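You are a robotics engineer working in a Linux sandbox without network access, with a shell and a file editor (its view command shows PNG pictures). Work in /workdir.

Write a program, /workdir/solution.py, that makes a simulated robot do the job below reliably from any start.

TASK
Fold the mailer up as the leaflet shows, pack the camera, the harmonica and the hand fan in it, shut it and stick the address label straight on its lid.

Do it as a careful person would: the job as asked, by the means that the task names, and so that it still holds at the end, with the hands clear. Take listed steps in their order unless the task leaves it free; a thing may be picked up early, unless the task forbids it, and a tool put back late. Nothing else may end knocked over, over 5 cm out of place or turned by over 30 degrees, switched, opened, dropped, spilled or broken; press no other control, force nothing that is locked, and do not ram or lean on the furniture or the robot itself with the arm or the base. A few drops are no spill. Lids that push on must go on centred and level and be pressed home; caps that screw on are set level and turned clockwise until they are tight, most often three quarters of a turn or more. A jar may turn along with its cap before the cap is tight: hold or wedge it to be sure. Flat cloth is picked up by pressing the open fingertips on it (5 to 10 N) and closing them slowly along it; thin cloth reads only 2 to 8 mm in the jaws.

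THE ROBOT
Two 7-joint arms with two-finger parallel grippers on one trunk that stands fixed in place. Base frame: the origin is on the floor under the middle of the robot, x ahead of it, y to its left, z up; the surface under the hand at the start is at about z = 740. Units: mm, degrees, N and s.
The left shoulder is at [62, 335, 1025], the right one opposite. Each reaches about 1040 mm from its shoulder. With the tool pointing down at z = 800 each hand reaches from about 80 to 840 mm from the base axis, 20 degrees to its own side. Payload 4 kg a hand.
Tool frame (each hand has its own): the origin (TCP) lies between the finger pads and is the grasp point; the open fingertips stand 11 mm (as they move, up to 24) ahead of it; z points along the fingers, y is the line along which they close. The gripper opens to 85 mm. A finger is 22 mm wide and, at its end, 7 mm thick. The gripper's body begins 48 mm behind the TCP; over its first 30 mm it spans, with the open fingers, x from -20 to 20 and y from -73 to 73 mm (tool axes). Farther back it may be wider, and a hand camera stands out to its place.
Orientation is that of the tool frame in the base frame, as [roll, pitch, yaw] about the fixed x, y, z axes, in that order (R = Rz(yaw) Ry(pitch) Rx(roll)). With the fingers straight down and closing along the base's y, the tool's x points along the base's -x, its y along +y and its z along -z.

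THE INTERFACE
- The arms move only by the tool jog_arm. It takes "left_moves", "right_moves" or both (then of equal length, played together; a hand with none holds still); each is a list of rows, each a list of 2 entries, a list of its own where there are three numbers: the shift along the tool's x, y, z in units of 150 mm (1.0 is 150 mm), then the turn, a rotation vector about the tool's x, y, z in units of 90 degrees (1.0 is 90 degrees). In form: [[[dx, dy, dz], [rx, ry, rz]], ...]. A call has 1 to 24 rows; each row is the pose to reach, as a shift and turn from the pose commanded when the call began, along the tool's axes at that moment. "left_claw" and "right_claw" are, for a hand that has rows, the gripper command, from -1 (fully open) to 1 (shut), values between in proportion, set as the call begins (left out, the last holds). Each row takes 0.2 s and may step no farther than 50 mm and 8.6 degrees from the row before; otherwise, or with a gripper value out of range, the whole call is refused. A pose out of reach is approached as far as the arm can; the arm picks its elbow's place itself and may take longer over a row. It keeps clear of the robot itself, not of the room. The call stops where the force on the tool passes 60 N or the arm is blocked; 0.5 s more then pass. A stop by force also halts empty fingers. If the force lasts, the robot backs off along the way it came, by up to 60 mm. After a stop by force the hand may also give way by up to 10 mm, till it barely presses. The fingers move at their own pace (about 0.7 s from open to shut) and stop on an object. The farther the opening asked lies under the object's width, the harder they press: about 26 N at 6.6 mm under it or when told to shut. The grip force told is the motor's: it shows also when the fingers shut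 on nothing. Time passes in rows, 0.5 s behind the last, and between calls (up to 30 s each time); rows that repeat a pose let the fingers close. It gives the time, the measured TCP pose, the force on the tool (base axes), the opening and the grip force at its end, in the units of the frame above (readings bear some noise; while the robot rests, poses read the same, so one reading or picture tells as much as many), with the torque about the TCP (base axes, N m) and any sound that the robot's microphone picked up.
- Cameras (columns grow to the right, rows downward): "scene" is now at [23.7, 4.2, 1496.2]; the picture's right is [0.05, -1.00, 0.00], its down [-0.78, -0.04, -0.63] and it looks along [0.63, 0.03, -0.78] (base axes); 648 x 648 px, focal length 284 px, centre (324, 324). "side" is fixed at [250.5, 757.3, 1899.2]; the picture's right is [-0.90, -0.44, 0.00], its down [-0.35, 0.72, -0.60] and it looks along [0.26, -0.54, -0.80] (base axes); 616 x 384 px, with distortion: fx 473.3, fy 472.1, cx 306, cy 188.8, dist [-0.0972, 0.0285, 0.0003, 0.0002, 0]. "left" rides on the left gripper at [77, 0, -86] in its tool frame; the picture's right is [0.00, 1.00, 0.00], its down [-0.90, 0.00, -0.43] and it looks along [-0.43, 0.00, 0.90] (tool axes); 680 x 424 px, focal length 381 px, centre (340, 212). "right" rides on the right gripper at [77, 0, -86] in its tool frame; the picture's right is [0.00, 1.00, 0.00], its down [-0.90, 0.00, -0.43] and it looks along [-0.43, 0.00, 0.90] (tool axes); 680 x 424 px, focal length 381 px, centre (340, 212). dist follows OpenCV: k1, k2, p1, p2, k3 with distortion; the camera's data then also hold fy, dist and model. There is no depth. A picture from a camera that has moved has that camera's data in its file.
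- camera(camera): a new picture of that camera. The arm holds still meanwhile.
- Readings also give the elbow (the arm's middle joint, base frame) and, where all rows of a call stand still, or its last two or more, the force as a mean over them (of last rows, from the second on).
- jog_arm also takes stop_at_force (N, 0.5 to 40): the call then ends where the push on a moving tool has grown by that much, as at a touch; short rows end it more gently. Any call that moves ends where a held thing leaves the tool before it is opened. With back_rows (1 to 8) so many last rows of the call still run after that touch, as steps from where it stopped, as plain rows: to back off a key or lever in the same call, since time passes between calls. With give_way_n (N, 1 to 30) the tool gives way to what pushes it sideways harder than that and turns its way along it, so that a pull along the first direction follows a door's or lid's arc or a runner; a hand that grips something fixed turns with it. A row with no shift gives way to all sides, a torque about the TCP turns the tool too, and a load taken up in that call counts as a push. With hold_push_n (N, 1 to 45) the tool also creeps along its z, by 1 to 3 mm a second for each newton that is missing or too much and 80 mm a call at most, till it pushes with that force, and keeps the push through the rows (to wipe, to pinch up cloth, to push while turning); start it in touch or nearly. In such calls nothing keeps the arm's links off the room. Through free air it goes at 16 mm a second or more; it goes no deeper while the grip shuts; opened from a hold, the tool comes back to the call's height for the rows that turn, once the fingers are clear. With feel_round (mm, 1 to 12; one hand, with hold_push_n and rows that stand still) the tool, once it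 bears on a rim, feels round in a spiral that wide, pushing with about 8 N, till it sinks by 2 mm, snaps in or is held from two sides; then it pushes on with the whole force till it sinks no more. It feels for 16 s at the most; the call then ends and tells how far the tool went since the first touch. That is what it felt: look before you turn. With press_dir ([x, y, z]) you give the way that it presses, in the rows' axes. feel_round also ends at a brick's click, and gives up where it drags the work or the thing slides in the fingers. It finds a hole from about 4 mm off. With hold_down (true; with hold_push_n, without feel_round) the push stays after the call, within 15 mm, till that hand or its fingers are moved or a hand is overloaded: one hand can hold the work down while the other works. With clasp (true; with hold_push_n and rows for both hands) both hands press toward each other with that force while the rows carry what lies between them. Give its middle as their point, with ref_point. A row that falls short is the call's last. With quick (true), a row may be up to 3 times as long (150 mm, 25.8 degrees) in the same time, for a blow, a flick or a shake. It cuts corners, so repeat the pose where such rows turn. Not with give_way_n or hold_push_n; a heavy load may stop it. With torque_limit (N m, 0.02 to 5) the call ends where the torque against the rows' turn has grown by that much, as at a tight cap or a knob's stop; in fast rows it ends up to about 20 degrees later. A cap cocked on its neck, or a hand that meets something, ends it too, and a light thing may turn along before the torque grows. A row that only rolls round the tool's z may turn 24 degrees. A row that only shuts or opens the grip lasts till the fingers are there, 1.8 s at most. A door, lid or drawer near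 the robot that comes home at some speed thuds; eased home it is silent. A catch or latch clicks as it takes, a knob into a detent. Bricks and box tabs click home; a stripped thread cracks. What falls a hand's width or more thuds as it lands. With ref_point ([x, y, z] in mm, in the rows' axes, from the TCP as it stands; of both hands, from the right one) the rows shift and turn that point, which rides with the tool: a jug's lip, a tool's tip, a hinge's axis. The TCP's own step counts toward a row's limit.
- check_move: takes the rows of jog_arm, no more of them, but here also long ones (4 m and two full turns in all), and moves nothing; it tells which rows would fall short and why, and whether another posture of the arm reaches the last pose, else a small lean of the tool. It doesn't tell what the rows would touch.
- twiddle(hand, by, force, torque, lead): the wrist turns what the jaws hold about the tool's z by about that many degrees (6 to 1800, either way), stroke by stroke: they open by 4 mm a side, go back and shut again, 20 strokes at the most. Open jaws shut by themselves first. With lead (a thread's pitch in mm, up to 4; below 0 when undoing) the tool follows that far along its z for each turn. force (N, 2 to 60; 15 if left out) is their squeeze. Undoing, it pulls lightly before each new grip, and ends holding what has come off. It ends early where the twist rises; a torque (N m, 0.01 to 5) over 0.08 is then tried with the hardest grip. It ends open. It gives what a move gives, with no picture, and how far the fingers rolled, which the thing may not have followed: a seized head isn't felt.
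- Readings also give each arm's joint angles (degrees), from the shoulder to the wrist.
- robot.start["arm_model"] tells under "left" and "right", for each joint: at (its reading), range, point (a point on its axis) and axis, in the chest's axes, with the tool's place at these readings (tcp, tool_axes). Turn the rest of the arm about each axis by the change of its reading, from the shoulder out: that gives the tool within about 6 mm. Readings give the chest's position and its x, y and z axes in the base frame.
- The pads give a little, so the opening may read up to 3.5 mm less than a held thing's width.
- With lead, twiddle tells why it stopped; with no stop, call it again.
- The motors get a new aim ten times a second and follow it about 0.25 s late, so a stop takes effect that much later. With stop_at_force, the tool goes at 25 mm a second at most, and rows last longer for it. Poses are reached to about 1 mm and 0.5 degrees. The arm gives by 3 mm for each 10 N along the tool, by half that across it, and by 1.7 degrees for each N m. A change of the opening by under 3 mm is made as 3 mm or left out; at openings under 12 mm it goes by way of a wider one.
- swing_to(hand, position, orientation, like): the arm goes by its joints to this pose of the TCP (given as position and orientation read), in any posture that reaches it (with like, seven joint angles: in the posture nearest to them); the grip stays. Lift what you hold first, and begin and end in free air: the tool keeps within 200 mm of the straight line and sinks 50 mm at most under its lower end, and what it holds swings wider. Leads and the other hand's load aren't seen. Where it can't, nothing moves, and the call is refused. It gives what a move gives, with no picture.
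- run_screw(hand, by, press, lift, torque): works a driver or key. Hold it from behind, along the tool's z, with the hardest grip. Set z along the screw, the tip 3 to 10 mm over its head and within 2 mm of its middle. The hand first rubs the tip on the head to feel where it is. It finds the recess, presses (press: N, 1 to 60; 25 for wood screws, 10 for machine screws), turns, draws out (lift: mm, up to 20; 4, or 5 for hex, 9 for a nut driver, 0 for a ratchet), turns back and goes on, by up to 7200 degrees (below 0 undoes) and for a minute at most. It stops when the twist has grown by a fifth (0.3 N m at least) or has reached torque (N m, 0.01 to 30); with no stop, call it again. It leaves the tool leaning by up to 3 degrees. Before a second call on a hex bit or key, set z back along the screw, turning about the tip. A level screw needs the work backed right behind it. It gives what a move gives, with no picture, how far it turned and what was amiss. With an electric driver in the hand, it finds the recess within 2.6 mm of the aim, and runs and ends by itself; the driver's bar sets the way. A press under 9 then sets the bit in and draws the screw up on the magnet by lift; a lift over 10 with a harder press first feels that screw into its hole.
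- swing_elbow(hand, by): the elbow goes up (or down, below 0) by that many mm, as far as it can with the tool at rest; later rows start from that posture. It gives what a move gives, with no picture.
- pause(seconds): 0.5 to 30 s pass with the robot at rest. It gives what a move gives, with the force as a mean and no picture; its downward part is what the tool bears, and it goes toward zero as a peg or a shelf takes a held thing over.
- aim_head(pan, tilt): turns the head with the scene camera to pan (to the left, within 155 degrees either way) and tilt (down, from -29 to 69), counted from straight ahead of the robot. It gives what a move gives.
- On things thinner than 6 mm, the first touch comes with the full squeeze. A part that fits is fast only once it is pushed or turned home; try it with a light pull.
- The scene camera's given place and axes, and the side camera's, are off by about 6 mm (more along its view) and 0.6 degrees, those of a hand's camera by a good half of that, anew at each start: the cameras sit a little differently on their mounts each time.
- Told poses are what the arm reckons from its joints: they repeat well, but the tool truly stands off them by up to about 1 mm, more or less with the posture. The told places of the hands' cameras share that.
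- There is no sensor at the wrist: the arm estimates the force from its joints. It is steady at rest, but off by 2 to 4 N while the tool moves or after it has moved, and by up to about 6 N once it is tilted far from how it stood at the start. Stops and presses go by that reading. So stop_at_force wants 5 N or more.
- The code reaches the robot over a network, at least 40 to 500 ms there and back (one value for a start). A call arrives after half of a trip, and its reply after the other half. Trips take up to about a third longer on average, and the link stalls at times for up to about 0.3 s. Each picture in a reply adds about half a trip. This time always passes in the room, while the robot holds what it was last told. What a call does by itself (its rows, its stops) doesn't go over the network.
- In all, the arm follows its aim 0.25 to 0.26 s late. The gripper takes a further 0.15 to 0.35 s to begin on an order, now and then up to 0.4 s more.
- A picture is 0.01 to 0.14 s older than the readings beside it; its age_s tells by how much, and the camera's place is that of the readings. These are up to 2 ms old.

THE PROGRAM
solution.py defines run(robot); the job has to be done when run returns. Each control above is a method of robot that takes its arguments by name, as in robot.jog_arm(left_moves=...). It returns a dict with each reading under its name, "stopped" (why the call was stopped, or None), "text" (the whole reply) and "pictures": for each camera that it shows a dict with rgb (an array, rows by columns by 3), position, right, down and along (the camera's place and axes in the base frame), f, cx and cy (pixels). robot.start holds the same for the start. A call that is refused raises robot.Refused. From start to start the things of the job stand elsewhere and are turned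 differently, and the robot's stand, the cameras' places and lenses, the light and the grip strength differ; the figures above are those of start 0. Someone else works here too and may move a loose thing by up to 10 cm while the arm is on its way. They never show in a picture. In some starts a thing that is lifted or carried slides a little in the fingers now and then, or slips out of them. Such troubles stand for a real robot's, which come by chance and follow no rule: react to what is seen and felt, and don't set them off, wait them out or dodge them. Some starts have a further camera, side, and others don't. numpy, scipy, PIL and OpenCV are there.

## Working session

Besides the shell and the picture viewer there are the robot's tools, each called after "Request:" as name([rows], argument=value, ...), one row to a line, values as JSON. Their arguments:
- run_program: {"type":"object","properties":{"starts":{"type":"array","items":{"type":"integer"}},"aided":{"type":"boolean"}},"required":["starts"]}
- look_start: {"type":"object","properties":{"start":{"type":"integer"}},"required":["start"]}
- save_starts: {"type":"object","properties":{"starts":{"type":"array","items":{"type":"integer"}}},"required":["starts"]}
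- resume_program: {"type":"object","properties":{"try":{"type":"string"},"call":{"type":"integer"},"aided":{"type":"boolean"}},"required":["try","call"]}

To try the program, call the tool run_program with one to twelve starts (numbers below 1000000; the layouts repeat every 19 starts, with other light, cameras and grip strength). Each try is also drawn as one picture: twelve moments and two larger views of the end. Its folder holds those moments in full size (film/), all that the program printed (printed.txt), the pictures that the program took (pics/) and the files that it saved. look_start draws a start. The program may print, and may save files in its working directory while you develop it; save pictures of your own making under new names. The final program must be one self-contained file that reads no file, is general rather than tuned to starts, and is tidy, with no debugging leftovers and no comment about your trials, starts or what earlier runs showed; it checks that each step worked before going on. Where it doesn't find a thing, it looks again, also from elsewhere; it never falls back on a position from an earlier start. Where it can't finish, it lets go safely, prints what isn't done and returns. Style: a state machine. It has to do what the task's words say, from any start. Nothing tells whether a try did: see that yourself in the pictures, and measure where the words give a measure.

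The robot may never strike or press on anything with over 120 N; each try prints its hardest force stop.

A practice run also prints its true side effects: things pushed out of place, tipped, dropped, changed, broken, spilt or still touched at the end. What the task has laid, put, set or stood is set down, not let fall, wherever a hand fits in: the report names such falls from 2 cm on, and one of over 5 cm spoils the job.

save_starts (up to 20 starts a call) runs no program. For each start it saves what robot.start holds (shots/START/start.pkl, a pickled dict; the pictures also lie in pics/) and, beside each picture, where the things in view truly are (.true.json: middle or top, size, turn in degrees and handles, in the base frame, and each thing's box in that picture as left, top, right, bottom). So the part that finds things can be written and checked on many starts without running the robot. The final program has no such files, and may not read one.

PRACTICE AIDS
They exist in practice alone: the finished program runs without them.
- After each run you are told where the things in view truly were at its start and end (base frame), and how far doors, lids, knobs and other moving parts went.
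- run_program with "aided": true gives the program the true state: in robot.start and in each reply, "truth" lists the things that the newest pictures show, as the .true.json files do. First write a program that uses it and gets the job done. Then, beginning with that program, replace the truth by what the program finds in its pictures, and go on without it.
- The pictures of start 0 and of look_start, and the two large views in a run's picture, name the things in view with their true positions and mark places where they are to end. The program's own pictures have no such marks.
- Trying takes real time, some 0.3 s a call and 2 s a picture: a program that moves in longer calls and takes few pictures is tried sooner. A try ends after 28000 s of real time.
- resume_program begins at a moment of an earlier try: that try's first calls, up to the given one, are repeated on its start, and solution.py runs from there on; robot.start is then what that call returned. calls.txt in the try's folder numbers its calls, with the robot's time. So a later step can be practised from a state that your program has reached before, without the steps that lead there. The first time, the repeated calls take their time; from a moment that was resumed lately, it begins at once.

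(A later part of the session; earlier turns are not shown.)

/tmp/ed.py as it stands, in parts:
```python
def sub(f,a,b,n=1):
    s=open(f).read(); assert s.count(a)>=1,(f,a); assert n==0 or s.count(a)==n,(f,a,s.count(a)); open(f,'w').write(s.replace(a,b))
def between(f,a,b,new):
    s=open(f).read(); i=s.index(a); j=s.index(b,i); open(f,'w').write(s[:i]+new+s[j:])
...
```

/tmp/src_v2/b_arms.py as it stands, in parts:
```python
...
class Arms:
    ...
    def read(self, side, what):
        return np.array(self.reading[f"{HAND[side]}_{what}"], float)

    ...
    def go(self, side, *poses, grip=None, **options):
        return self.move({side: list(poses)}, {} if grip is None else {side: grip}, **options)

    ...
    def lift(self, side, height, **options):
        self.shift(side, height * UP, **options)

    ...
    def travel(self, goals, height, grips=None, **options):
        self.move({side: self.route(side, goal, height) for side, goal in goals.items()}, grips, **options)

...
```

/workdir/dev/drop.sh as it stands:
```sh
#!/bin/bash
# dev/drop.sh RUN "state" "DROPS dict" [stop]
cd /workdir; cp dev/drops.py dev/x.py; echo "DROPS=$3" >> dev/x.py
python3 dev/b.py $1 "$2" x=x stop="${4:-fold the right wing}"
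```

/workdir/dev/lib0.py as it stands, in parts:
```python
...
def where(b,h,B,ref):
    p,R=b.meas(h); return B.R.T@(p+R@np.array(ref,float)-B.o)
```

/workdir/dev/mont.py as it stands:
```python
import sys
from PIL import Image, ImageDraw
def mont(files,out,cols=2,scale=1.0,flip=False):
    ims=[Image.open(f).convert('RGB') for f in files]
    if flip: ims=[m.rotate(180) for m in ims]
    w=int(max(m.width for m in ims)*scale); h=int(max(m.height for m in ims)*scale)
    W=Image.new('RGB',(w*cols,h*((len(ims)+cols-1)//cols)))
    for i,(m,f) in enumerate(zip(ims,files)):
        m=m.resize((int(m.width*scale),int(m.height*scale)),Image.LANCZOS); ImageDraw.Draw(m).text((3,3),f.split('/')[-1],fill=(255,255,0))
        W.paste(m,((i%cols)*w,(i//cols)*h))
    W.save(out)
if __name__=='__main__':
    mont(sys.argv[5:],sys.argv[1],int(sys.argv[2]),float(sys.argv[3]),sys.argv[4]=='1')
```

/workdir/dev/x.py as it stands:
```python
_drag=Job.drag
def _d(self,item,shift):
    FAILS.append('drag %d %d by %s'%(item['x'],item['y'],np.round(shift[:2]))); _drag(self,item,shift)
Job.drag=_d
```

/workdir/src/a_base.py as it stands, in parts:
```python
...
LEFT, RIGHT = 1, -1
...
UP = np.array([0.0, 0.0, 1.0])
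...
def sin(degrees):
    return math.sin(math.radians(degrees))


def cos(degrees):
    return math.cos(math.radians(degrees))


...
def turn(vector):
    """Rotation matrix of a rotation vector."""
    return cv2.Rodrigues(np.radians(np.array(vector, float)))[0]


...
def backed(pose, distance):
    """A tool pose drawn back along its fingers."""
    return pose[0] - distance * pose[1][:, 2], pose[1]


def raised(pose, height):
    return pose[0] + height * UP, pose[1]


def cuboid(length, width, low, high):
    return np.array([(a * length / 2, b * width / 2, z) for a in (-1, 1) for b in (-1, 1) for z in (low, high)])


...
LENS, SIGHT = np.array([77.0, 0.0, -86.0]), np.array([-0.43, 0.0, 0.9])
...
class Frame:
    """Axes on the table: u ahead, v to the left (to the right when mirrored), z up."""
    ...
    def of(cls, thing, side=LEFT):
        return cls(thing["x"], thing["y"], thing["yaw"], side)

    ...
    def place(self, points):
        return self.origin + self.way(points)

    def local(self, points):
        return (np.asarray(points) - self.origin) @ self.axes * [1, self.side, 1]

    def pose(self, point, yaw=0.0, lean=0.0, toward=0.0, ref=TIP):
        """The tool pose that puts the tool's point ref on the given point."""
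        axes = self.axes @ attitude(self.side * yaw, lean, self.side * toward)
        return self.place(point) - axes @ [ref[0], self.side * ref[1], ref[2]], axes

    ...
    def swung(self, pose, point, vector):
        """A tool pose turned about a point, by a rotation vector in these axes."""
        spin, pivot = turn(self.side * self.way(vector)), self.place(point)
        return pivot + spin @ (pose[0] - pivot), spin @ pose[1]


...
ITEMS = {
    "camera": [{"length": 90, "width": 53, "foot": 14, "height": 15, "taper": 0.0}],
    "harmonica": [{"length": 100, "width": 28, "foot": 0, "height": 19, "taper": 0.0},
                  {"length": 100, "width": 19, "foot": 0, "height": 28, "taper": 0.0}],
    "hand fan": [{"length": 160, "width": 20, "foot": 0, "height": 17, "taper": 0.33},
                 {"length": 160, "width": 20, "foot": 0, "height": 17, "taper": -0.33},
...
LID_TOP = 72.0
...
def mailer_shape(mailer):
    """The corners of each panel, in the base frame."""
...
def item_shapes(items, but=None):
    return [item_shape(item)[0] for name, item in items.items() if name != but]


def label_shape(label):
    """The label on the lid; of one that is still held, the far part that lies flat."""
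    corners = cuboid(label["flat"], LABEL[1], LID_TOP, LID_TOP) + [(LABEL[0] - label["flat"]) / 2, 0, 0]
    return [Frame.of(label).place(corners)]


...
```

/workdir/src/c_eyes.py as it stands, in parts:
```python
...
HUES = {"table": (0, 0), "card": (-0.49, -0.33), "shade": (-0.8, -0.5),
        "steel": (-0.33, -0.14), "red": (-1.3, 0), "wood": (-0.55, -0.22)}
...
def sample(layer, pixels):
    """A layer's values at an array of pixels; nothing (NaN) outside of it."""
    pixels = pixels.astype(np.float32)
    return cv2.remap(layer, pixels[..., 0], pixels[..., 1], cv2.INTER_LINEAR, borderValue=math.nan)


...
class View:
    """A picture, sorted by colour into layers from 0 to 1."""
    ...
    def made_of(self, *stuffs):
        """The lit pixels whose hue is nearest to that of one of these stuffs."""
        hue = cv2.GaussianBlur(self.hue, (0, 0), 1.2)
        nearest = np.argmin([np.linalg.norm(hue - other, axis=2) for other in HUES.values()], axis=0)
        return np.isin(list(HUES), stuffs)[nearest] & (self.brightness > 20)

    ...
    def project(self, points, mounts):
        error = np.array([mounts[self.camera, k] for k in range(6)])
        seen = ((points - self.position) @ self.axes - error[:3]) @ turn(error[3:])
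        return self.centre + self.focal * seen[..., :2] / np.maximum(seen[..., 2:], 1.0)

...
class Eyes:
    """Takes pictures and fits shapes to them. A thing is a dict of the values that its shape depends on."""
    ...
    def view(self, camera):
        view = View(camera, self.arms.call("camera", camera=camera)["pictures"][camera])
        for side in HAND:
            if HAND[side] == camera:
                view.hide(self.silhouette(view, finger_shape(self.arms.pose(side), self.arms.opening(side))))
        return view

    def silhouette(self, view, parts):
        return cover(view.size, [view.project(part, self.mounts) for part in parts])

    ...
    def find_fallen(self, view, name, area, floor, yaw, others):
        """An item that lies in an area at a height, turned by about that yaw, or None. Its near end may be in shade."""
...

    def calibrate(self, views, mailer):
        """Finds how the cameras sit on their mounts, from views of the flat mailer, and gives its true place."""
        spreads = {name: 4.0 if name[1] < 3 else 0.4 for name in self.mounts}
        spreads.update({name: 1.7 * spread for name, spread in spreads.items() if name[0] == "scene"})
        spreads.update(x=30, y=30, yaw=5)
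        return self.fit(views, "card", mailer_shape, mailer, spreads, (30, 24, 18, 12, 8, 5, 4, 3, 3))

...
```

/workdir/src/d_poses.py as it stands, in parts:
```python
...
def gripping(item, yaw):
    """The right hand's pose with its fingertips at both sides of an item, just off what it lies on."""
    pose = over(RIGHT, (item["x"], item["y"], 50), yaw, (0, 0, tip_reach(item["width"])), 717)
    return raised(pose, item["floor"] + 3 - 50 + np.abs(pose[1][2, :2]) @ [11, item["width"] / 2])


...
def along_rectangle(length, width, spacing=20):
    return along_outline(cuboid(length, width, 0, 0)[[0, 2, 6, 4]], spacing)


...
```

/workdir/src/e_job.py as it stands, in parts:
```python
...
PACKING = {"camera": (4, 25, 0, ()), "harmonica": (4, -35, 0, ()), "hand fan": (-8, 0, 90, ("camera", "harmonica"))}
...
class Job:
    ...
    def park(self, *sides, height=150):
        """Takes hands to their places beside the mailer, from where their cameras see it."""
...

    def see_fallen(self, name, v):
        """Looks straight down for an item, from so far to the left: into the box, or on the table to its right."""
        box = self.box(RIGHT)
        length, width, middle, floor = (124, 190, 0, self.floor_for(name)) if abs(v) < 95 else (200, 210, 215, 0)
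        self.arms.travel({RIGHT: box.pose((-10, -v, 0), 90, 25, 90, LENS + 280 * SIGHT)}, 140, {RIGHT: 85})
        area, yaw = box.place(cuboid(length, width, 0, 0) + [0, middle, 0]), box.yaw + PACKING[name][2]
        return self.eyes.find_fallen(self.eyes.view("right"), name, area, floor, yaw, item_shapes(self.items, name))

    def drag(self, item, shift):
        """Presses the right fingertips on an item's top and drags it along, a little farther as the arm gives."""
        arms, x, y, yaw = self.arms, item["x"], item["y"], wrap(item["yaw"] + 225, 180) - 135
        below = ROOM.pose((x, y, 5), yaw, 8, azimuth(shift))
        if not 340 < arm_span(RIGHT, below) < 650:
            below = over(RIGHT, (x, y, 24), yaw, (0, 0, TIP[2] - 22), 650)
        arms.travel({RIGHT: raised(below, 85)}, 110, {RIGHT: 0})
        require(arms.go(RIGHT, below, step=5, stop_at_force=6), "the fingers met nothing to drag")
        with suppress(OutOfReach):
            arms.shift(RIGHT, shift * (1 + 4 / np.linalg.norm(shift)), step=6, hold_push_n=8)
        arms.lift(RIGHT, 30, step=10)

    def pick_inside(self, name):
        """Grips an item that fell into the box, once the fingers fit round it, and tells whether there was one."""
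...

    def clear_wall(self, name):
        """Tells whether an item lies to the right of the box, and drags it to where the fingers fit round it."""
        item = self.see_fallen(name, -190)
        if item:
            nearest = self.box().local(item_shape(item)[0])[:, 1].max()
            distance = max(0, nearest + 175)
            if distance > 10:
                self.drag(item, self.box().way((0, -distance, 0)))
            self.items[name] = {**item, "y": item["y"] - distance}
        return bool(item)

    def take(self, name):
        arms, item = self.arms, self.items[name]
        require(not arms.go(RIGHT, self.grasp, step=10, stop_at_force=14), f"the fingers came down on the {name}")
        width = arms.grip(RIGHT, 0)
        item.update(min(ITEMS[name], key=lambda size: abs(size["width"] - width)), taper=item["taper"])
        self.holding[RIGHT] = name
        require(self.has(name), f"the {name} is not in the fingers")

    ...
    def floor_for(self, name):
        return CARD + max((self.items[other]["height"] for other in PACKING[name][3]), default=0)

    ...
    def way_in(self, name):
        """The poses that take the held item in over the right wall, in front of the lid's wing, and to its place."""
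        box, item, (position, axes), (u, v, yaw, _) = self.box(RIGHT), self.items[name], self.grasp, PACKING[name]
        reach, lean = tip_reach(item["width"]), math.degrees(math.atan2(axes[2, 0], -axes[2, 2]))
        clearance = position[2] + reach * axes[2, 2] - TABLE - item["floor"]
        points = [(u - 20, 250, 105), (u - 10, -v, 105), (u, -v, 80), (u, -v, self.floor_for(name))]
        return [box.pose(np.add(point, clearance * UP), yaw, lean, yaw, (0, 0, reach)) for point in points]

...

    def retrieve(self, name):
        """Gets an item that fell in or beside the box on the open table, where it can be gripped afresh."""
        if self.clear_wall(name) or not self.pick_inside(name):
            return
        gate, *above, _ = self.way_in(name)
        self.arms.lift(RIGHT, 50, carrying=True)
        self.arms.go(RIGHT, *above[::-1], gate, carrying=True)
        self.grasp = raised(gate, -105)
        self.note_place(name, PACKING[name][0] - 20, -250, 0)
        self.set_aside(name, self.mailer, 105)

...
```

```bash
cd /workdir; P=runs/131_start2016/pics; python3 dev/mont.py v/a.png 2 0.9 0 $P/325_right.png $P/327_right.png $P/336_right.png $P/339_right.png; cat dev/drops.py; cat dev/hooks.py dev/hooks2.py; python3 dev/lg.py 131_start2016 272 300 "" | cut -c1-260
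```

```text
INJ=[None]; JOB=[None]
_go=Arms.go
def _inject(self,side,*poses,**k):
    if INJ[0] is not None and k.get('carrying') and len(poses)==2 and poses[0][0][2]>poses[1][0][2]+20 and 'step' not in k:
        box=JOB[0].box(); v,INJ[0]=INJ[0],None
        a,b=self.aim[side][0],poses[0][0]; va,vb=box.local(a)[1],box.local(b)[1]
        P=lambda v:(a+(b-a)*min(1,(v-va)/(vb-va)),poses[0][1])
        _go(self,side,P(v-25)); w=self.opening(side)
        _go(self,side,P(v+20),grip=min(85,w+25)); self.grip(side,0)
        raise Trouble('injected')
    return _go(self,side,*poses,**k)
Arms.go=_inject
def _state(job):
    job.eyes.view('scene'); job.eyes.view('left'); o=[]
    for n in ITEMS:
        t=TRUE.get(n)
        if t and abs(job.box().local(t['centre'])[1])<250: o.append('%s%s y%d t%d'%(n[-3:],job.box().local(t['centre']).round().astype(int).tolist(),wrap(t['yaw']-job.mailer['yaw'],180),t['tilt']))
    return ' '.join(o)
_drag=Job.drag
def _d(self,item,shift):
    print('    drag',self.box().local([item['x'],item['y'],740]).round()[:2],round(item['yaw']),'by',np.round(shift[:2])); _drag(self,item,shift); print('      ->',_state(self))
Job.drag=_d
def _stress(self,name):
    JOB[0]=self; drops=DROPS.get(name)
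    for i,v in enumerate(drops or [None]):
        INJ[0]=v; self.brought.discard(name)
        for k in range(5):
            try: self.pack(name); print('  OK',name,v,'#%d'%CALLS[0],_state(self)); break
            except Trouble as t:
                self.recover(False); print('  trouble',name,v,'#%d'%CALLS[0],str(t)[:60],'|',_state(self))
        else: raise SystemExit
        if i+1<len(drops or []):
            self.retrieve(name); self.look()
for _n in PACKING: STATES['pack the '+_n]=(_stress,(_n,),STATES['pack the '+_n][2])

# ---- development hooks
import json,pickle
MOCK='MOCK' in globals()
LOG=None if MOCK else open('log.jsonl','w')
SH={'mailer ':'','left ':'L','right ':'R','front ':'f','back ':'b','inner wall':'in','outer wall':'out','wall top':'top','lid wing':'wing','tuck flap':'tuck'}
KEY={'mailer front wall':'front','mailer back wall':'back','mailer lid':'lid','mailer tuck flap':'flap'}
for _s,_n in HAND.items():
    for _k,_v in {'front ear':'front_ear','back ear':'back_ear','lid wing':'wing','outer wall':'outer','wall top':'top','inner wall':'inner'}.items(): KEY[f'mailer {_n} {_k}']=(_v,_s)
WHICH=[0]; TRUE={}; CALLS=[0]
_call=Arms.call
def _logged(self,control,**k):
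    r=_call(self,control,**k); CALLS[0]+=1
    if control!='camera': TRUE.clear()
    TRUE.update({t['name']:t for t in r.get('truth',[])})
    if LOG:
        LOG.write(json.dumps({'n':CALLS[0],'control':control,'camera':k.get('camera'),**{a:b for a,b in r.items() if a not in('pictures','arm_model','text')},'heard':re.findall(r"heard:.*",r['text']),'short':re.findall(r".*short by.*",r['text']),
            'pos':r['pictures'][k['camera']]['position'] if control=='camera' else None},default=lambda o:o.tolist())+'\n'); LOG.flush()
    return r
Arms.call=_logged
def short(k): return k if isinstance(k,str) else 'RL'[k[1]>0]+k[0].replace('_ear','E').replace('front','f').replace('back','b')
def compare(m):
    o=[]
    if 'mailer' in TRUE:
        t=TRUE['mailer']; o.append('err %.0f %.0f %.0f'%(m['x']-t['centre'][0],m['y']-t['centre'][1],wrap(m['yaw']-t['yaw']-90)))
    for k in FOLDS:
        t=[TRUE[n]['now'] for n in KEY if KEY[n]==k and n in TRUE]
        if t and abs(t[0]-m[k])>3: o.append('%s=%.0f(%.0f)'%(short(k),m[k],t[0]))
        elif abs(m[k])>4 and abs(m[k]-90)>4: o.append('%s=%.0f'%(short(k),m[k]))
    return '[%.0f %.0f %.1f] '%(m['x'],m['y'],m['yaw'])+' '.join(o)


# ---- development hooks on the job
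import base64,zlib,traceback,time
RESUME=globals().get('RESUME'); STOP=globals().get('STOP')
_look=Job.look
def _seen(self,expected=None,hands=None):
    before=dict(self.mailer); _look(self,expected,hands)
    if LOG: LOG.write(json.dumps({'n':CALLS[0],'control':'look','before':[[k,v] for k,v in before.items()],'expected':[[k,v] for k,v in (expected or {}).items()],'after':[[k,v] for k,v in self.mailer.items()]})+'\n')
    print('  #%d'%CALLS[0],compare(self.mailer))
Job.look=_seen
def _snapshot(job):
    return dict(job={k:v for k,v in vars(job).items() if k not in('arms','eyes')},mounts=job.eyes.mounts,aim=job.arms.aim,calls=CALLS[0])
def _wrapped(state,action):
    def f(job,*a):
        print('%s #%d t%.0f'%(state,CALLS[0],job.arms.reading['t']))
        pickle.dump({**_snapshot(job),'state':state},open('ck_%04d.pkl'%CALLS[0],'wb'))
        if state==STOP: raise SystemExit
        try: return action(job,*a)
        except Trouble as t: print('  TROUBLE #%d'%CALLS[0],t); FAILS.append('%s: %s'%(state,str(t)[:70])); raise
    return f
FAILS=[]
for _k,_v in list(STATES.items()): STATES[_k]=(_wrapped(_k,_v[0]),*_v[1:])
_init=Job.__init__
def _resumed(self,robot):
    _init(self,robot)
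    if RESUME:
        _all=pickle.loads(zlib.decompress(base64.b64decode(RESUME)))
        d=min(_all,key=lambda c:1.0*abs(c['t']-robot.start['t'])+sum(np.linalg.norm(c['aim'][s][0]-self.arms.pose(s)[0]) for s in HAND))
        WHICH[0]=[c is d for c in _all].index(True); d['job'].pop('begun',None)
        for _i in d['job']['items'].values(): _i.setdefault('floor',0)
        vars(self).update(d['job']); self.eyes.mounts=d['mounts']; self.arms.aim=d['aim']; CALLS[0]=d['calls']
        for k in list(STATES):
            if k==d['state']: break
            STATES[k]=STATES.pop(k)
Job.__init__=_resumed
_run=run
def run(robot):
    import builtins,io
    out=open('out.txt','w'); p=builtins.print; last=[]
    def quiet(*a,**k): p(*a,**k,file=out); out.flush(); last.append(' '.join(map(str,a)))
    globals()['print']=quiet
    try: _run(robot)
    except SystemExit: pass
    except Exception: quiet(traceback.format_exc()[-700:])
    p('\n'.join(l[:130] if l.startswith('Stopped') else l for l in last[-2:])[-800:]); p('FAILS',FAILS)
272 jog R(97 -355 8) w58.3 f(0 1 0) 
273 jog R(97 -355 4) w20.0 f(0 1 0) 
274 jog R(97 -355 54) w20.0 f(0 2 -1) 
275 jog R(-29 -251 108) w20.0 f(-0 2 1) 
276 jog R(-22 -72 108) w0.0 f(1 1 1) stopped in row 5 (right hand): the held thing left the tool; the commanded pose is now the measured one
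277 jog L(-26 260 354) w0.0 f(2 1 0) 
278 jog R(-22 -72 108) w30.0 f(-0 1 0) 
279 jog R(-21 -71 179) w30.0 f(-1 -0 -1) 
280 jog L(-22 459 299) w0.0 f(-1 0 -1) 
281 swi 
282 jog 
283 jog R(-22 -480 300) w30.0 f(1 1 0) 
284 swi 
285 jog R(-21 -480 300) w30.0 f(-1 2 -1) 
286 jog L(-26 215 300) w0.0 f(1 0 1) R(-25 -215 301) w0.0 f(0 3 1) 
290 jog R(-9 -216 159) w84.8 f(-1 2 -0) 
292 jog R(-23 -188 90) w0.0 f(0 1 0) 
293 jog R(-24 -188 35) w0.0 f(1 1 2) stopped in row 13 (right hand): the force on the tool changed by as much as was asked; the commanded pose now lies on the row's line, as far along as the tool got
294 jog R(-24 -255 1) w0.0 f(-0 2 0) 
295 jog R(-24 -256 16) w0.0 f(-1 2 -1) 
296 jog R(-24 -257 21) w0.0 f(-1 3 -0) 
297 jog R(-25 -257 25) w0.0 f(-1 2 2) 
298 jog R(-25 -258 55) w0.0 f(-0 1 0) 
299 jog R(-24 -220 137) w85.3 f(-0 -0 -0) 
```

View /workdir/v/a.png

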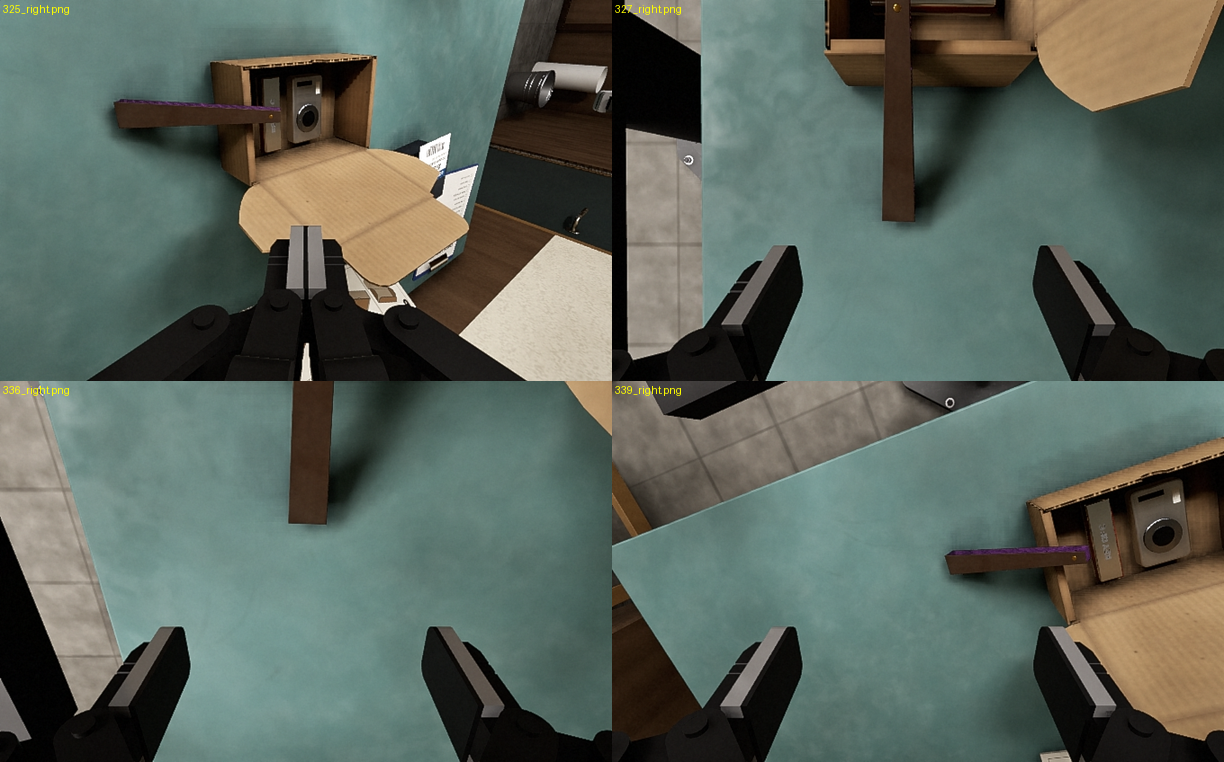

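```bash
cd /workdir; cp -r src /tmp/src_v3; cat dev/ed.py; cat > dev/t_prop.py <<'E'
import sys,glob,json,pickle
import numpy as np
from PIL import Image
exec(''.join(open(f).read() for f in sorted(glob.glob('/workdir/src/*.py'))))
def load(p):
    j=json.load(open(p[:-4]+'.json')); j['rgb']=np.array(Image.open(p).convert('RGB')); return View(p.split('_')[-1][:-4],j)
P='/workdir/runs/131_start2016/pics/'
o=[]
for f in ('325_right.png','327_right.png','324_left.png','339_right.png'):
    v=load(P+f); im=np.zeros(v.size+(3,),np.uint8)
    for s,c in (('table',(0,90,90)),('card',(220,180,100)),('shade',(90,60,20)),('steel',(200,200,255)),('red',(255,0,0)),('wood',(255,0,255))): im[v.made_of(s)]=c
    o.append(im)
Image.fromarray(np.vstack([np.hstack(o[:2]),np.hstack(o[2:])])).resize((1100,686)).save('/workdir/v/a.png')
E
python3 dev/t_prop.py
```

```text
def sub(f,a,b,n=1):
    s=open(f).read(); assert s.count(a)>=1,(f,a); assert n==0 or s.count(a)==n,(f,a,s.count(a)); open(f,'w').write(s.replace(a,b))
def between(f,a,b,new):
    s=open(f).read(); i=s.index(a); j=s.index(b,i); open(f,'w').write(s[:i]+new+s[j:])
A,B,C,D,J=['/workdir/src/%s.py'%n for n in ('a_base','b_arms','c_eyes','d_poses','e_job')]
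```

View /workdir/v/a.png

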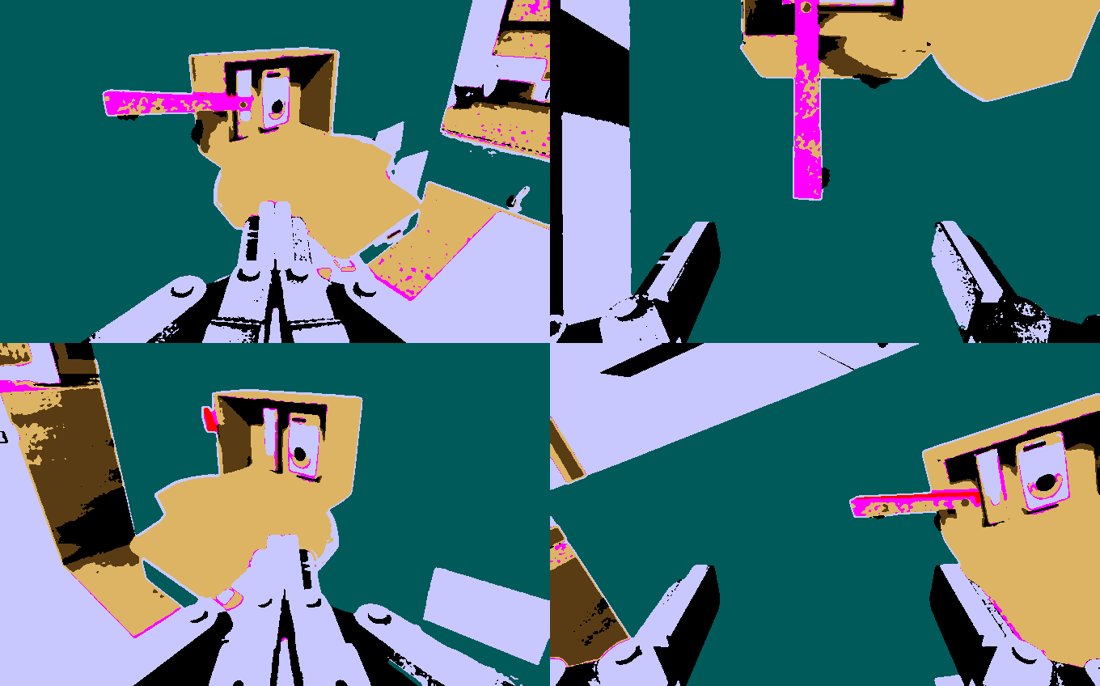

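```bash
cd /workdir; cat > /tmp/e.py <<'E'
exec(open('/workdir/dev/ed.py').read())
sub(A,'''def label_shape(label):''','''def across_wall(mailer, size, floor, u, inward, skew):
    """An item that fell across the right wall at u, with its middle so far inward. It may lean on the wall's top."""
    half, beyond, top = size["length"] / 2, abs(inward) - 5, LID_TOP + 1
    foot = floor if inward > 0 else 0
    slant = math.degrees(math.asin((top - foot) / (half + beyond))) if 0 < beyond < half else 0.0
    crossing = Frame(*Frame.of(mailer).place((u, -100, 0))[:2], mailer["yaw"] + 90 + skew)
    x, y, _ = crossing.place((np.sign(inward) * (5 + beyond * cos(slant)), 0, 0))
    return {**size, "x": x, "y": y, "yaw": crossing.yaw, "slant": np.sign(inward) * slant,
            "floor": top - beyond * sin(slant) if beyond < half else foot}


def label_shape(label):''')
sub(C,'''    def calibrate(self, views, mailer):''','''    def find_leaning(self, views, name, mailer, floor):
        """A wooden item that rests on the right wall's top, or None. Its foot is on the table or the box's floor."""
        size = ITEMS[name][0]
        layers = [np.where(cv2.dilate(self.silhouette(view, mailer_shape(mailer)), np.ones((9, 9))) > 0,
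                           view.made_of("wood", "red"), view.other) for view in views]
        body, rim = (along_rectangle(size["length"] + more, size["width"] + more, 8) for more in (-9, 26))
        probes = np.vstack([body, rim]) + UP * size["height"] / 2

        def merit(item):
            points = Frame.of(item).place(probes @ turn([0, item["slant"], 0]).T + item["floor"] * UP)[None]
            seen = np.vstack([sample(layer, view.project(points, self.mounts)) for view, layer in zip(views, layers)])
            return np.nanmean(seen[:, :len(body)]) - np.nanmean(seen[:, len(body):])

        best = max((across_wall(mailer, size, floor, u, inward, skew) for u in range(-52, 41, 4)
                    for inward in range(-120, 121, 6) for skew in range(-32, 33, 4)), key=merit)
        return best if merit(best) > 0.4 and best["floor"] > floor else None

    def calibrate(self, views, mailer):''')
between(J,'    def see_fallen(self','    def drag(self','''    def look_down(self, v):
        """A view straight down on the box, or on the table beside it, from so far to the left."""
        above = self.box(RIGHT).pose((-10, -v, 0), 90, 25, 90, LENS + 280 * SIGHT)
        self.arms.travel({RIGHT: above}, 140, {RIGHT: 85})
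        return self.eyes.view("right")

    def see_fallen(self, name, v):
        """Looks for an item that lies flat about so far to the left: in the box, or on the table to its right."""
        box = self.box(RIGHT)
        length, width, middle, floor = (124, 190, 0, self.floor_for(name)) if abs(v) < 95 else (200, 210, 215, 0)
        area, yaw = box.place(cuboid(length, width, 0, 0) + [0, middle, 0]), box.yaw + PACKING[name][2]
        return self.eyes.find_fallen(self.look_down(v), name, area, floor, yaw, item_shapes(self.items, name))

''')
sub(J,'''    def clear_wall(self, name):''','''    def pick_leaning(self, name):
        """Grips an item that rests on the right wall, square to its slant, and tells whether there was one."""
        self.park(RIGHT)
        views = [self.eyes.view("right"), self.look_down(-110)]
        item = self.eyes.find_leaning(views, name, self.mailer, self.floor_for(name))
        if item:
            level = gripping(item, item["yaw"] - 180)
            self.items[name] = item
            self.grasp = Frame.of(item).swung(level, item["floor"] * UP, (0, item["slant"], 0))
            self.arms.travel({RIGHT: backed(self.grasp, 45)}, 140, {RIGHT: item["width"] + 24})
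            self.take(name)
            self.grasp = level
        return bool(item)

    def clear_wall(self, name):''')
between(J,'    def retrieve(self','        self.grasp = raised(gate','''    def retrieve(self, name):
        """Gets an item that fell in, on or beside the box on the open table, where it can be gripped afresh."""
        leaning = name == "hand fan" and self.pick_leaning(name)
        if not leaning and (self.clear_wall(name) or not self.pick_inside(name)):
            return
        gate = self.way_in(name)[0]
        self.arms.lift(RIGHT, 85, carrying=True)
        self.arms.go(RIGHT, gate, carrying=True)
''')
E
python3 /tmp/e.py; cat >> dev/t_prop.py <<'E'
import time
c=pickle.load(open('/workdir/runs/131_start2016/ck_0289.pkl','rb'))
e=Eyes(None); e.mounts=c['mounts']; m=c['job']['mailer']
t=time.time(); print(e.find_leaning([load(P+'325_right.png'),load(P+'327_right.png')],'hand fan',m,22),time.time()-t)
E
python3 dev/t_prop.py
```

```text
{'length': 160, 'width': 20, 'foot': 0, 'height': 17, 'taper': 0.33, 'x': np.float64(441.4988644881036), 'y': np.float64(-129.54110941658791), 'yaw': np.float64(90.00972192160431), 'slant': np.float64(-36.40548482471401), 'floor': 47.47967479674797} 2.611903429031372
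```

```bash
cd /workdir; python3 dev/b.py 131_start2016 "pack the hand fan" 1 tries=6 x=x stop="fold the right wing"
```

```text
resume 131_start2016 call 289 pack the hand fan
```

Request:
resume_program(try="131_start2016", call=289)

```text
start 2016: the program ran to its end; ended at 678 s after 30 calls; force stops 0; side effects: none; picture: runs/132_start2016/film.png
truly, at the start (base frame, mm): mailer middle [373.0, -15.0, 741.0], turned -89.0 degrees; camera middle [422.0, -415.0, 750.0], turned -77.0 degrees; mailer inside top [377.0, -15.0, 743.0], turned -89.0 degrees; harmonica middle [704.0, -291.0, 749.0], turned 48.0 degrees; hand fan middle [559.0, -345.0, 748.0], turned -129.0 degrees; address label middle [595.0, 304.0, 815.0], turned -86.0 degrees; mailer left back ear middle [467.0, 116.0, 741.0], turned to 0.0 degrees (shut 90.0, open 0.0); mailer left outer wall middle [370.0, 123.0, 741.0], turned to 0.0 degrees (shut 90.0, open 0.0); mailer back wall middle [471.0, -13.0, 741.0], turned to -0.0 degrees (shut 90.0, open 0.0); mailer left wall top middle [369.0, 161.0, 741.0], turned to 0.0 degrees (shut 90.0, open 0.0); mailer left lid wing middle [566.0, 107.0, 741.0], turned to 0.0 degrees (shut 90.0, open 0.0); mailer left inner wall middle [368.0, 198.0, 741.0], turned to 0.0 degrees (shut 90.0, open 0.0); mailer lid middle [568.0, -11.0, 741.0], turned to -0.0 degrees (shut 90.0, open 0.0); mailer right inner wall middle [377.0, -228.0, 741.0], turned to 0.0 degrees (shut 90.0, open 0.0); mailer left front ear middle [273.0, 111.0, 741.0], turned to -0.0 degrees (shut 90.0, open 0.0); mailer right wall top middle [376.0, -191.0, 741.0], turned to 0.0 degrees (shut 90.0, open 0.0)
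truly, at the end (base frame, mm): mailer middle [461.0, 9.0, 741.0], turned -90.0 degrees; camera middle [466.0, 36.0, 753.0], turned 0.0 degrees; mailer inside top [465.0, 9.0, 743.0], turned -90.0 degrees; harmonica middle [465.0, -24.0, 752.0], turned 180.0 degrees; hand fan middle [452.0, 10.0, 771.0], turned -90.0 degrees; address label middle [595.0, 304.0, 815.0], turned -86.0 degrees; mailer right lid wing middle [539.0, -108.0, 872.0], turned to 5.1 degrees (shut 90.0, open 0.0); mailer left lid wing middle [541.0, 127.0, 872.0], turned to 0.8 degrees (shut 90.0, open 0.0); mailer tuck flap middle [564.0, 9.0, 962.0], turned to -0.3 degrees (shut 90.0, open 0.0); mailer right wall top middle [461.0, -91.0, 811.0], turned to 89.8 degrees (shut 90.0, open 0.0); mailer left wall top middle [461.0, 110.0, 811.0], turned to 89.5 degrees (shut 90.0, open 0.0); mailer right outer wall middle [461.0, -94.0, 776.0], turned to 89.6 degrees (shut 90.0, open 0.0); mailer left outer wall middle [461.0, 113.0, 776.0], turned to 89.6 degrees (shut 90.0, open 0.0); mailer left front ear middle [426.0, 110.0, 775.0], turned to 89.6 degrees (shut 90.0, open 0.0); mailer right front ear middle [426.0, -91.0, 775.0], turned to 89.6 degrees (shut 90.0, open 0.0); mailer right inner wall middle [461.0, -87.0, 777.0], turned to 89.6 degrees (shut 90.0, open 0.0)
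truly, parts that move: mailer left back ear turns from 90 (shut) to 0 (open) degrees: 0 at the start, -3.5 to 90 on the way, 89.6 at the end; mailer left outer wall turns from 90 (shut) to 0 (open) degrees: 0 at the start, 0 to 90.4 on the way, 89.6 at the end; mailer back wall turns from 90 (shut) to 0 (open) degrees: -0 at the start, -0 to 89.3 on the way, 89.3 at the end; mailer left wall top turns from 90 (shut) to 0 (open) degrees: 0 at the start, -1.4 to 98.7 on the way, 89.5 at the end; mailer left lid wing turns from 90 (shut) to 0 (open) degrees: 0 at the start, 0 to 1.1 on the way, 0.8 at the end; mailer left inner wall turns from 90 (shut) to 0 (open) degrees: 0 at the start, 0 to 109.7 on the way, 89.9 at the end; mailer lid turns from 90 (shut) to 0 (open) degrees: -0 at the start, -16.7 to 5.4 on the way, -13.3 at the end; mailer right inner wall turns from 90 (shut) to 0 (open) degrees: 0 at the start, 0 to 106.9 on the way, 89.6 at the end
  #319 [462 10 0.1] lid=-15 flap=-36
fold the right wing #319 t677
FAILS []
```

```bash
cd /workdir; cat >> dev/drops.py <<'E'
_fl=Eyes.find_leaning
def _f(self,views,name,mailer,floor):
    r=_fl(self,views,name,mailer,floor)
    print('    leaning',r and (Frame.of(mailer).local([r['x'],r['y'],740+r['floor']]).round().tolist(),round(r['yaw']-90),round(r['slant'])))
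    return r
Eyes.find_leaning=_f
E
dev/drop.sh 131_start2016 "pack the hand fan" "{'hand fan':[-175,-150,-130,-110,-90,-70,-50,-30]}"
```

```text
resume 131_start2016 call 267 pack the hand fan
```

Request:
resume_program(try="131_start2016", call=267, aided=true)

```text
start 2016: the program ran to its end; ended at 1170 s after 355 calls; force stops 0; side effects: none; picture: runs/133_start2016/film.png
truly, at the start (base frame, mm): mailer middle [373.0, -15.0, 741.0], turned -89.0 degrees; camera middle [422.0, -415.0, 750.0], turned -77.0 degrees; mailer inside top [377.0, -15.0, 743.0], turned -89.0 degrees; harmonica middle [704.0, -291.0, 749.0], turned 48.0 degrees; hand fan middle [559.0, -345.0, 748.0], turned -129.0 degrees; address label middle [595.0, 304.0, 815.0], turned -86.0 degrees; mailer left back ear middle [467.0, 116.0, 741.0], turned to 0.0 degrees (shut 90.0, open 0.0); mailer left outer wall middle [370.0, 123.0, 741.0], turned to 0.0 degrees (shut 90.0, open 0.0); mailer back wall middle [471.0, -13.0, 741.0], turned to -0.0 degrees (shut 90.0, open 0.0); mailer left wall top middle [369.0, 161.0, 741.0], turned to 0.0 degrees (shut 90.0, open 0.0); mailer left lid wing middle [566.0, 107.0, 741.0], turned to 0.0 degrees (shut 90.0, open 0.0); mailer left inner wall middle [368.0, 198.0, 741.0], turned to 0.0 degrees (shut 90.0, open 0.0); mailer lid middle [568.0, -11.0, 741.0], turned to -0.0 degrees (shut 90.0, open 0.0); mailer right inner wall middle [377.0, -228.0, 741.0], turned to 0.0 degrees (shut 90.0, open 0.0); mailer left front ear middle [273.0, 111.0, 741.0], turned to -0.0 degrees (shut 90.0, open 0.0); mailer right wall top middle [376.0, -191.0, 741.0], turned to 0.0 degrees (shut 90.0, open 0.0)
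truly, at the end (base frame, mm): mailer middle [461.0, 10.0, 741.0], turned -90.0 degrees; camera middle [466.0, 36.0, 753.0], turned 0.0 degrees; mailer inside top [465.0, 10.0, 743.0], turned -90.0 degrees; harmonica middle [465.0, -24.0, 752.0], turned 180.0 degrees; hand fan middle [453.0, 7.0, 771.0], turned -90.0 degrees; address label middle [595.0, 304.0, 815.0], turned -86.0 degrees; mailer right lid wing middle [539.0, -108.0, 872.0], turned to 5.1 degrees (shut 90.0, open 0.0); mailer left lid wing middle [541.0, 127.0, 872.0], turned to 0.8 degrees (shut 90.0, open 0.0); mailer tuck flap middle [564.0, 9.0, 962.0], turned to -0.3 degrees (shut 90.0, open 0.0); mailer left wall top middle [461.0, 110.0, 811.0], turned to 89.5 degrees (shut 90.0, open 0.0); mailer right wall top middle [461.0, -91.0, 811.0], turned to 89.9 degrees (shut 90.0, open 0.0); mailer left outer wall middle [461.0, 113.0, 776.0], turned to 89.6 degrees (shut 90.0, open 0.0); mailer right outer wall middle [461.0, -94.0, 776.0], turned to 89.6 degrees (shut 90.0, open 0.0); mailer left front ear middle [426.0, 110.0, 775.0], turned to 89.6 degrees (shut 90.0, open 0.0); mailer right front ear middle [426.0, -90.0, 775.0], turned to 89.7 degrees (shut 90.0, open 0.0); mailer left inner wall middle [461.0, 106.0, 777.0], turned to 89.9 degrees (shut 90.0, open 0.0)
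truly, parts that move: mailer left back ear turns from 90 (shut) to 0 (open) degrees: 0 at the start, -3.5 to 90 on the way, 89.6 at the end; mailer left outer wall turns from 90 (shut) to 0 (open) degrees: 0 at the start, 0 to 90.4 on the way, 89.6 at the end; mailer back wall turns from 90 (shut) to 0 (open) degrees: -0 at the start, -0 to 89.3 on the way, 89.3 at the end; mailer left wall top turns from 90 (shut) to 0 (open) degrees: 0 at the start, -1.4 to 98.7 on the way, 89.5 at the end; mailer left lid wing turns from 90 (shut) to 0 (open) degrees: 0 at the start, 0 to 1.1 on the way, 0.8 at the end; mailer left inner wall turns from 90 (shut) to 0 (open) degrees: 0 at the start, 0 to 109.7 on the way, 89.9 at the end; mailer lid turns from 90 (shut) to 0 (open) degrees: -0 at the start, -16.7 to 5.4 on the way, -13.3 at the end; mailer right inner wall turns from 90 (shut) to 0 (open) degrees: 0 at the start, 0 to 106.9 on the way, 89.5 at the end
  #620 [462 10 -0.0] err 1 0 -0 lid=-14 flap=-34(-0)
  trouble hand fan -150 #620 the hand fan was not found | era[4, 26, 13] y0 t0 ica[3, -34, 12] y0 t0 fan[-9, -3, 31] y-89 t1
FAILS []
```

```bash
cd /workdir; grep -v "^  #" runs/133_start2016/out.txt | sed 's/era\[.*t0 fan/fan/' | cut -c1-150
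```

```text
pack the hand fan #267 t585
  trouble hand fan -175 #291 injected | fan[-25, -187, 8] y-89 t0
    leaning None
    drag [ -27. -188.] 90 by [ -0. -67.]
      -> era[4, 26, 13] y0 t0 ica[3, -34, 12] y0 t0
  OK hand fan -175 #321 fan[-9, -3, 31] y-89 t1
    leaning None
  trouble hand fan -150 #388 the hand fan was not found | fan[-9, -3, 31] y-89 t1
  trouble hand fan -150 #446 the hand fan was not found | fan[-9, -3, 31] y-89 t1
  trouble hand fan -150 #504 the hand fan was not found | fan[-8, -3, 31] y89 t1
  trouble hand fan -150 #562 the hand fan was not found | fan[-9, -3, 31] y89 t1
  trouble hand fan -150 #620 the hand fan was not found | fan[-9, -3, 31] y-89 t1
```

```bash
cd /workdir; cat > dev/t_hue.py <<'E'
import sys,glob,json,pickle,os
import numpy as np
from PIL import Image
exec(''.join(open(f).read() for f in sorted(glob.glob('/workdir/src/*.py'))))
def load(p):
    j=json.load(open(p[:-4]+'.json')); j['rgb']=np.array(Image.open(p).convert('RGB')); return View(p.split('_')[-1][:-4],j),j
# the look after packing the fan: right park view
for d in sorted(glob.glob('/workdir/runs/131_*'))+sorted(glob.glob('/workdir/runs/11[6-9]_*')):
    C=[c for c in (pickle.load(open(f,'rb')) for f in sorted(glob.glob(d+'/ck_*.pkl'))) if c['state']=='fold the right wing']
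    if not C or not os.path.exists(d+'/log.jsonl'): continue
    c=C[0]; L=[e for e in map(json.loads,open(d+'/log.jsonl')) if e.get('camera')=='right' and e['n']<=c['calls']]
    if not L: continue
    pos=L[-1]['pos']; fs=[f for f in sorted(glob.glob(d+'/pics/*_right.json')) if np.allclose(json.load(open(f))['position'],pos,atol=1e-3)]
    if not fs: continue
    e=Eyes(None); e.mounts=c['mounts']; v,j=load(fs[0][:-5]+'.png'); it=dict(c['job']['items']['hand fan'])
    top=Frame.of(it).place(cuboid(70,10,it['floor']+17,it['floor']+17)+[30,0,0])
    m=e.silhouette(v,[top])>0; box=(e.silhouette(v,mailer_shape(c['job']['mailer']))>0)&(v.card>0.9)
    lit=box&(v.brightness>np.percentile(v.brightness[box],50)); dark=box&(v.brightness<np.percentile(v.brightness[box],20))&(v.brightness>20)
    f=lambda k:'%.2f %.2f b%3d'%(*np.median(v.hue[k],axis=0),np.median(v.brightness[k]))
    print(os.path.basename(d),'fan',f(m),'| lit',f(lit),'| dark',f(dark),'wood %.2f'%v.made_of('wood')[m].mean())
E
python3 dev/t_hue.py; ls runs/133_start2016/pics | grep png | sed -n 10,22p | tr '\n' ' '
```

```text
131_start1029 fan -0.61 -0.30 b 57 | lit -0.41 -0.25 b176 | dark -0.58 -0.44 b 50 wood 0.95
131_start2015 fan -0.61 -0.30 b 59 | lit -0.42 -0.24 b181 | dark -0.57 -0.45 b 54 wood 0.96
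131_start2017 fan -0.61 -0.31 b 54 | lit -0.42 -0.24 b172 | dark -0.56 -0.42 b 51 wood 0.82
131_start2018 fan -0.59 -0.27 b 55 | lit -0.45 -0.27 b157 | dark -0.58 -0.42 b 48 wood 1.00
131_start2024 fan -0.59 -0.27 b 59 | lit -0.43 -0.26 b155 | dark -0.59 -0.49 b 44 wood 1.00
131_start2027 fan -0.64 -0.32 b 48 | lit -0.45 -0.26 b155 | dark -0.60 -0.44 b 46 wood 0.93
131_start2029 fan -0.63 -0.30 b 53 | lit -0.43 -0.25 b167 | dark -0.58 -0.45 b 50 wood 0.93
118_start55 fan -0.62 -0.31 b 49 | lit -0.44 -0.27 b157 | dark -0.59 -0.47 b 42 wood 0.90
119_start7 fan -0.61 -0.31 b 52 | lit -0.42 -0.25 b159 | dark -0.60 -0.46 b 47 wood 0.88
340_right.png 342_right.png 347_scene.png 348_left.png 350_right.png 352_right.png 363_scene.png 364_left.png 365_right.png 366_scene.png 367_left.png 368_right.png 370_right.png 
```

```bash
cd /workdir; cat > dev/t_hue2.py <<'E'
import sys,glob,json,pickle,os
import numpy as np
from PIL import Image
exec(''.join(open(f).read() for f in sorted(glob.glob('/workdir/src/*.py'))))
def load(p):
    j=json.load(open(p[:-4]+'.json')); j['rgb']=np.array(Image.open(p).convert('RGB')); return View(p.split('_')[-1][:-4],j),j
F=[]
for d in sorted(glob.glob('/workdir/runs/1[0-3]*')):
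    fs=[f for f in sorted(glob.glob(d+'/pics/*_right.json')) if (lambda j:j['along'][2]<-0.995 and abs(j['position'][2]-1020)<3 and abs(j['position'][1])<70 and abs(j['position'][0]-452)<25)(json.load(open(f)))]
    if fs: F.append((os.path.basename(d),fs)); 
print([(a,len(b)) for a,b in F])
sel={}
for a,b in F: sel[a.split('_')[1]]=b[-1]
rows=[]
for f in list(sel.values())[-5:]:
    v,j=load(f[:-5]+'.png'); o=[j['rgb']]
    for w in ((-0.55,-0.22),(-0.58,-0.26)):
        HUES['wood']=w; im=np.zeros(v.size+(3,),np.uint8)
        for s,c in (('table',(0,90,90)),('card',(220,180,100)),('shade',(90,60,20)),('steel',(200,200,255)),('red',(255,0,0)),('wood',(255,0,255))): im[v.made_of(s)]=c
        o.append(im)
    rows.append(np.vstack([x[20:420,200:500] for x in o]))
im=Image.fromarray(np.hstack(rows)); im.resize((im.width*3//4,im.height*3//4)).save('/workdir/v/a.png')
E
python3 dev/t_hue2.py
```

```text
[('101_start47', 3), ('102_start49', 3), ('103_start53', 3), ('104_start55', 3), ('105_start47', 26), ('107_start47', 5), ('108_start53', 14), ('109_start53', 3), ('110_start47', 1), ('114_start49', 4), ('115_start53', 3), ('116_start55', 1), ('117_start49', 2)]
```

View /workdir/v/a.png

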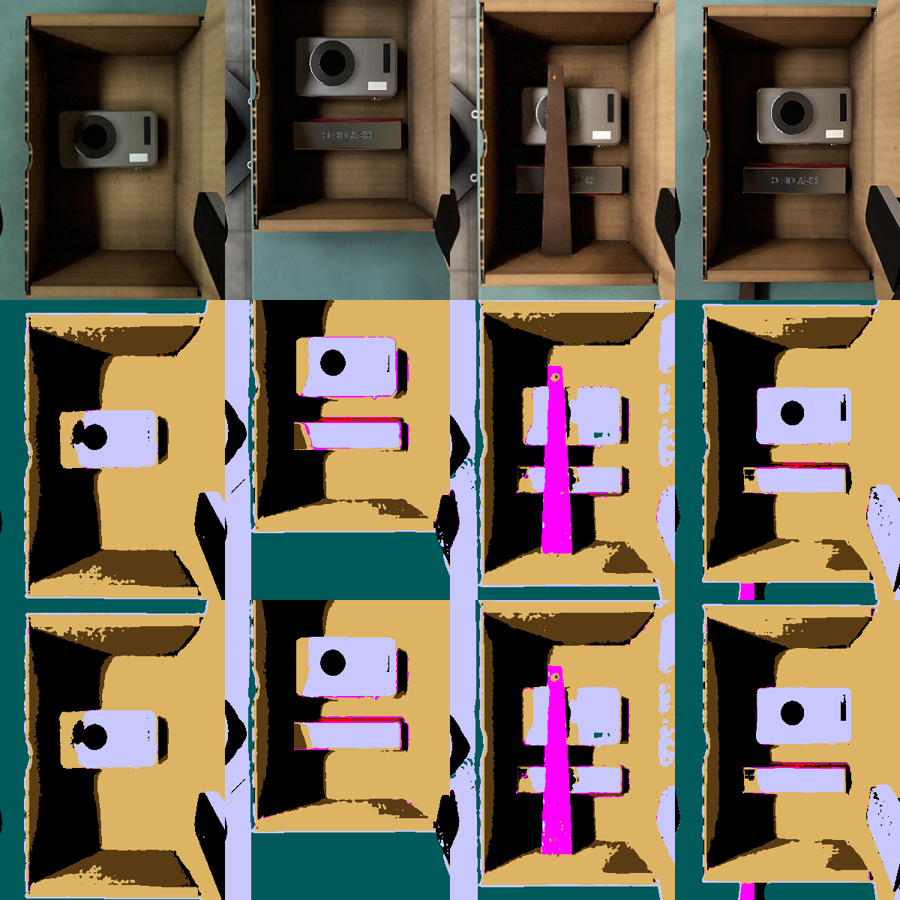

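```bash
cd /workdir; python3 dev/lg.py 133_start2016 320 334 "" | cut -c1-160; python3 - <<'E'
exec(open('/workdir/dev/t_hue2.py').read().split('F=[]')[0])
rows=[]
for n in ('366_scene','368_right','370_right','372_right','374_right'):
    f='/workdir/runs/133_start2016/pics/%s.png'%n
    if not os.path.exists(f) or 'scene' in n: continue
    v,j=load(f); o=[j['rgb']]; print(n,np.round(j['position']),np.round(j['along'],2))
    for w in ((-0.55,-0.22),(-0.58,-0.26)):
        HUES['wood']=w; im=np.zeros(v.size+(3,),np.uint8)
        for s,c in (('table',(0,90,90)),('card',(220,180,100)),('shade',(90,60,20)),('steel',(200,200,255)),('red',(255,0,0)),('wood',(255,0,255))): im[v.made_of(s)]=c
        o.append(im)
    rows.append(np.vstack([x[0:420,150:530] for x in o]))
im=Image.fromarray(np.hstack(rows)); im.resize((im.width*2//3,im.height*2//3)).save('/workdir/v/a.png')
E
```

```text
325 jog R(-10 -136 159) w85.3 f(0 2 0) M(-1 -0 1 0) 
327 jog R(-10 -215 158) w85.3 f(0 3 1) M(-1 -0 1 0) 
329 jog R(-25 -215 300) w0.0 f(-1 1 2) M(-1 -0 1 0) 
333 jog R(91 -276 137) w84.8 f(-1 2 -1) M(-0 -0 1 0) 
368_right [ 360. -274. 1126.] [ 0.43  0.58 -0.69]
370_right [ 452.  -96. 1020.] [ 0.   -0.01 -1.  ]
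372_right [ 452. -175. 1020.] [ 0.   -0.01 -1.  ]
```

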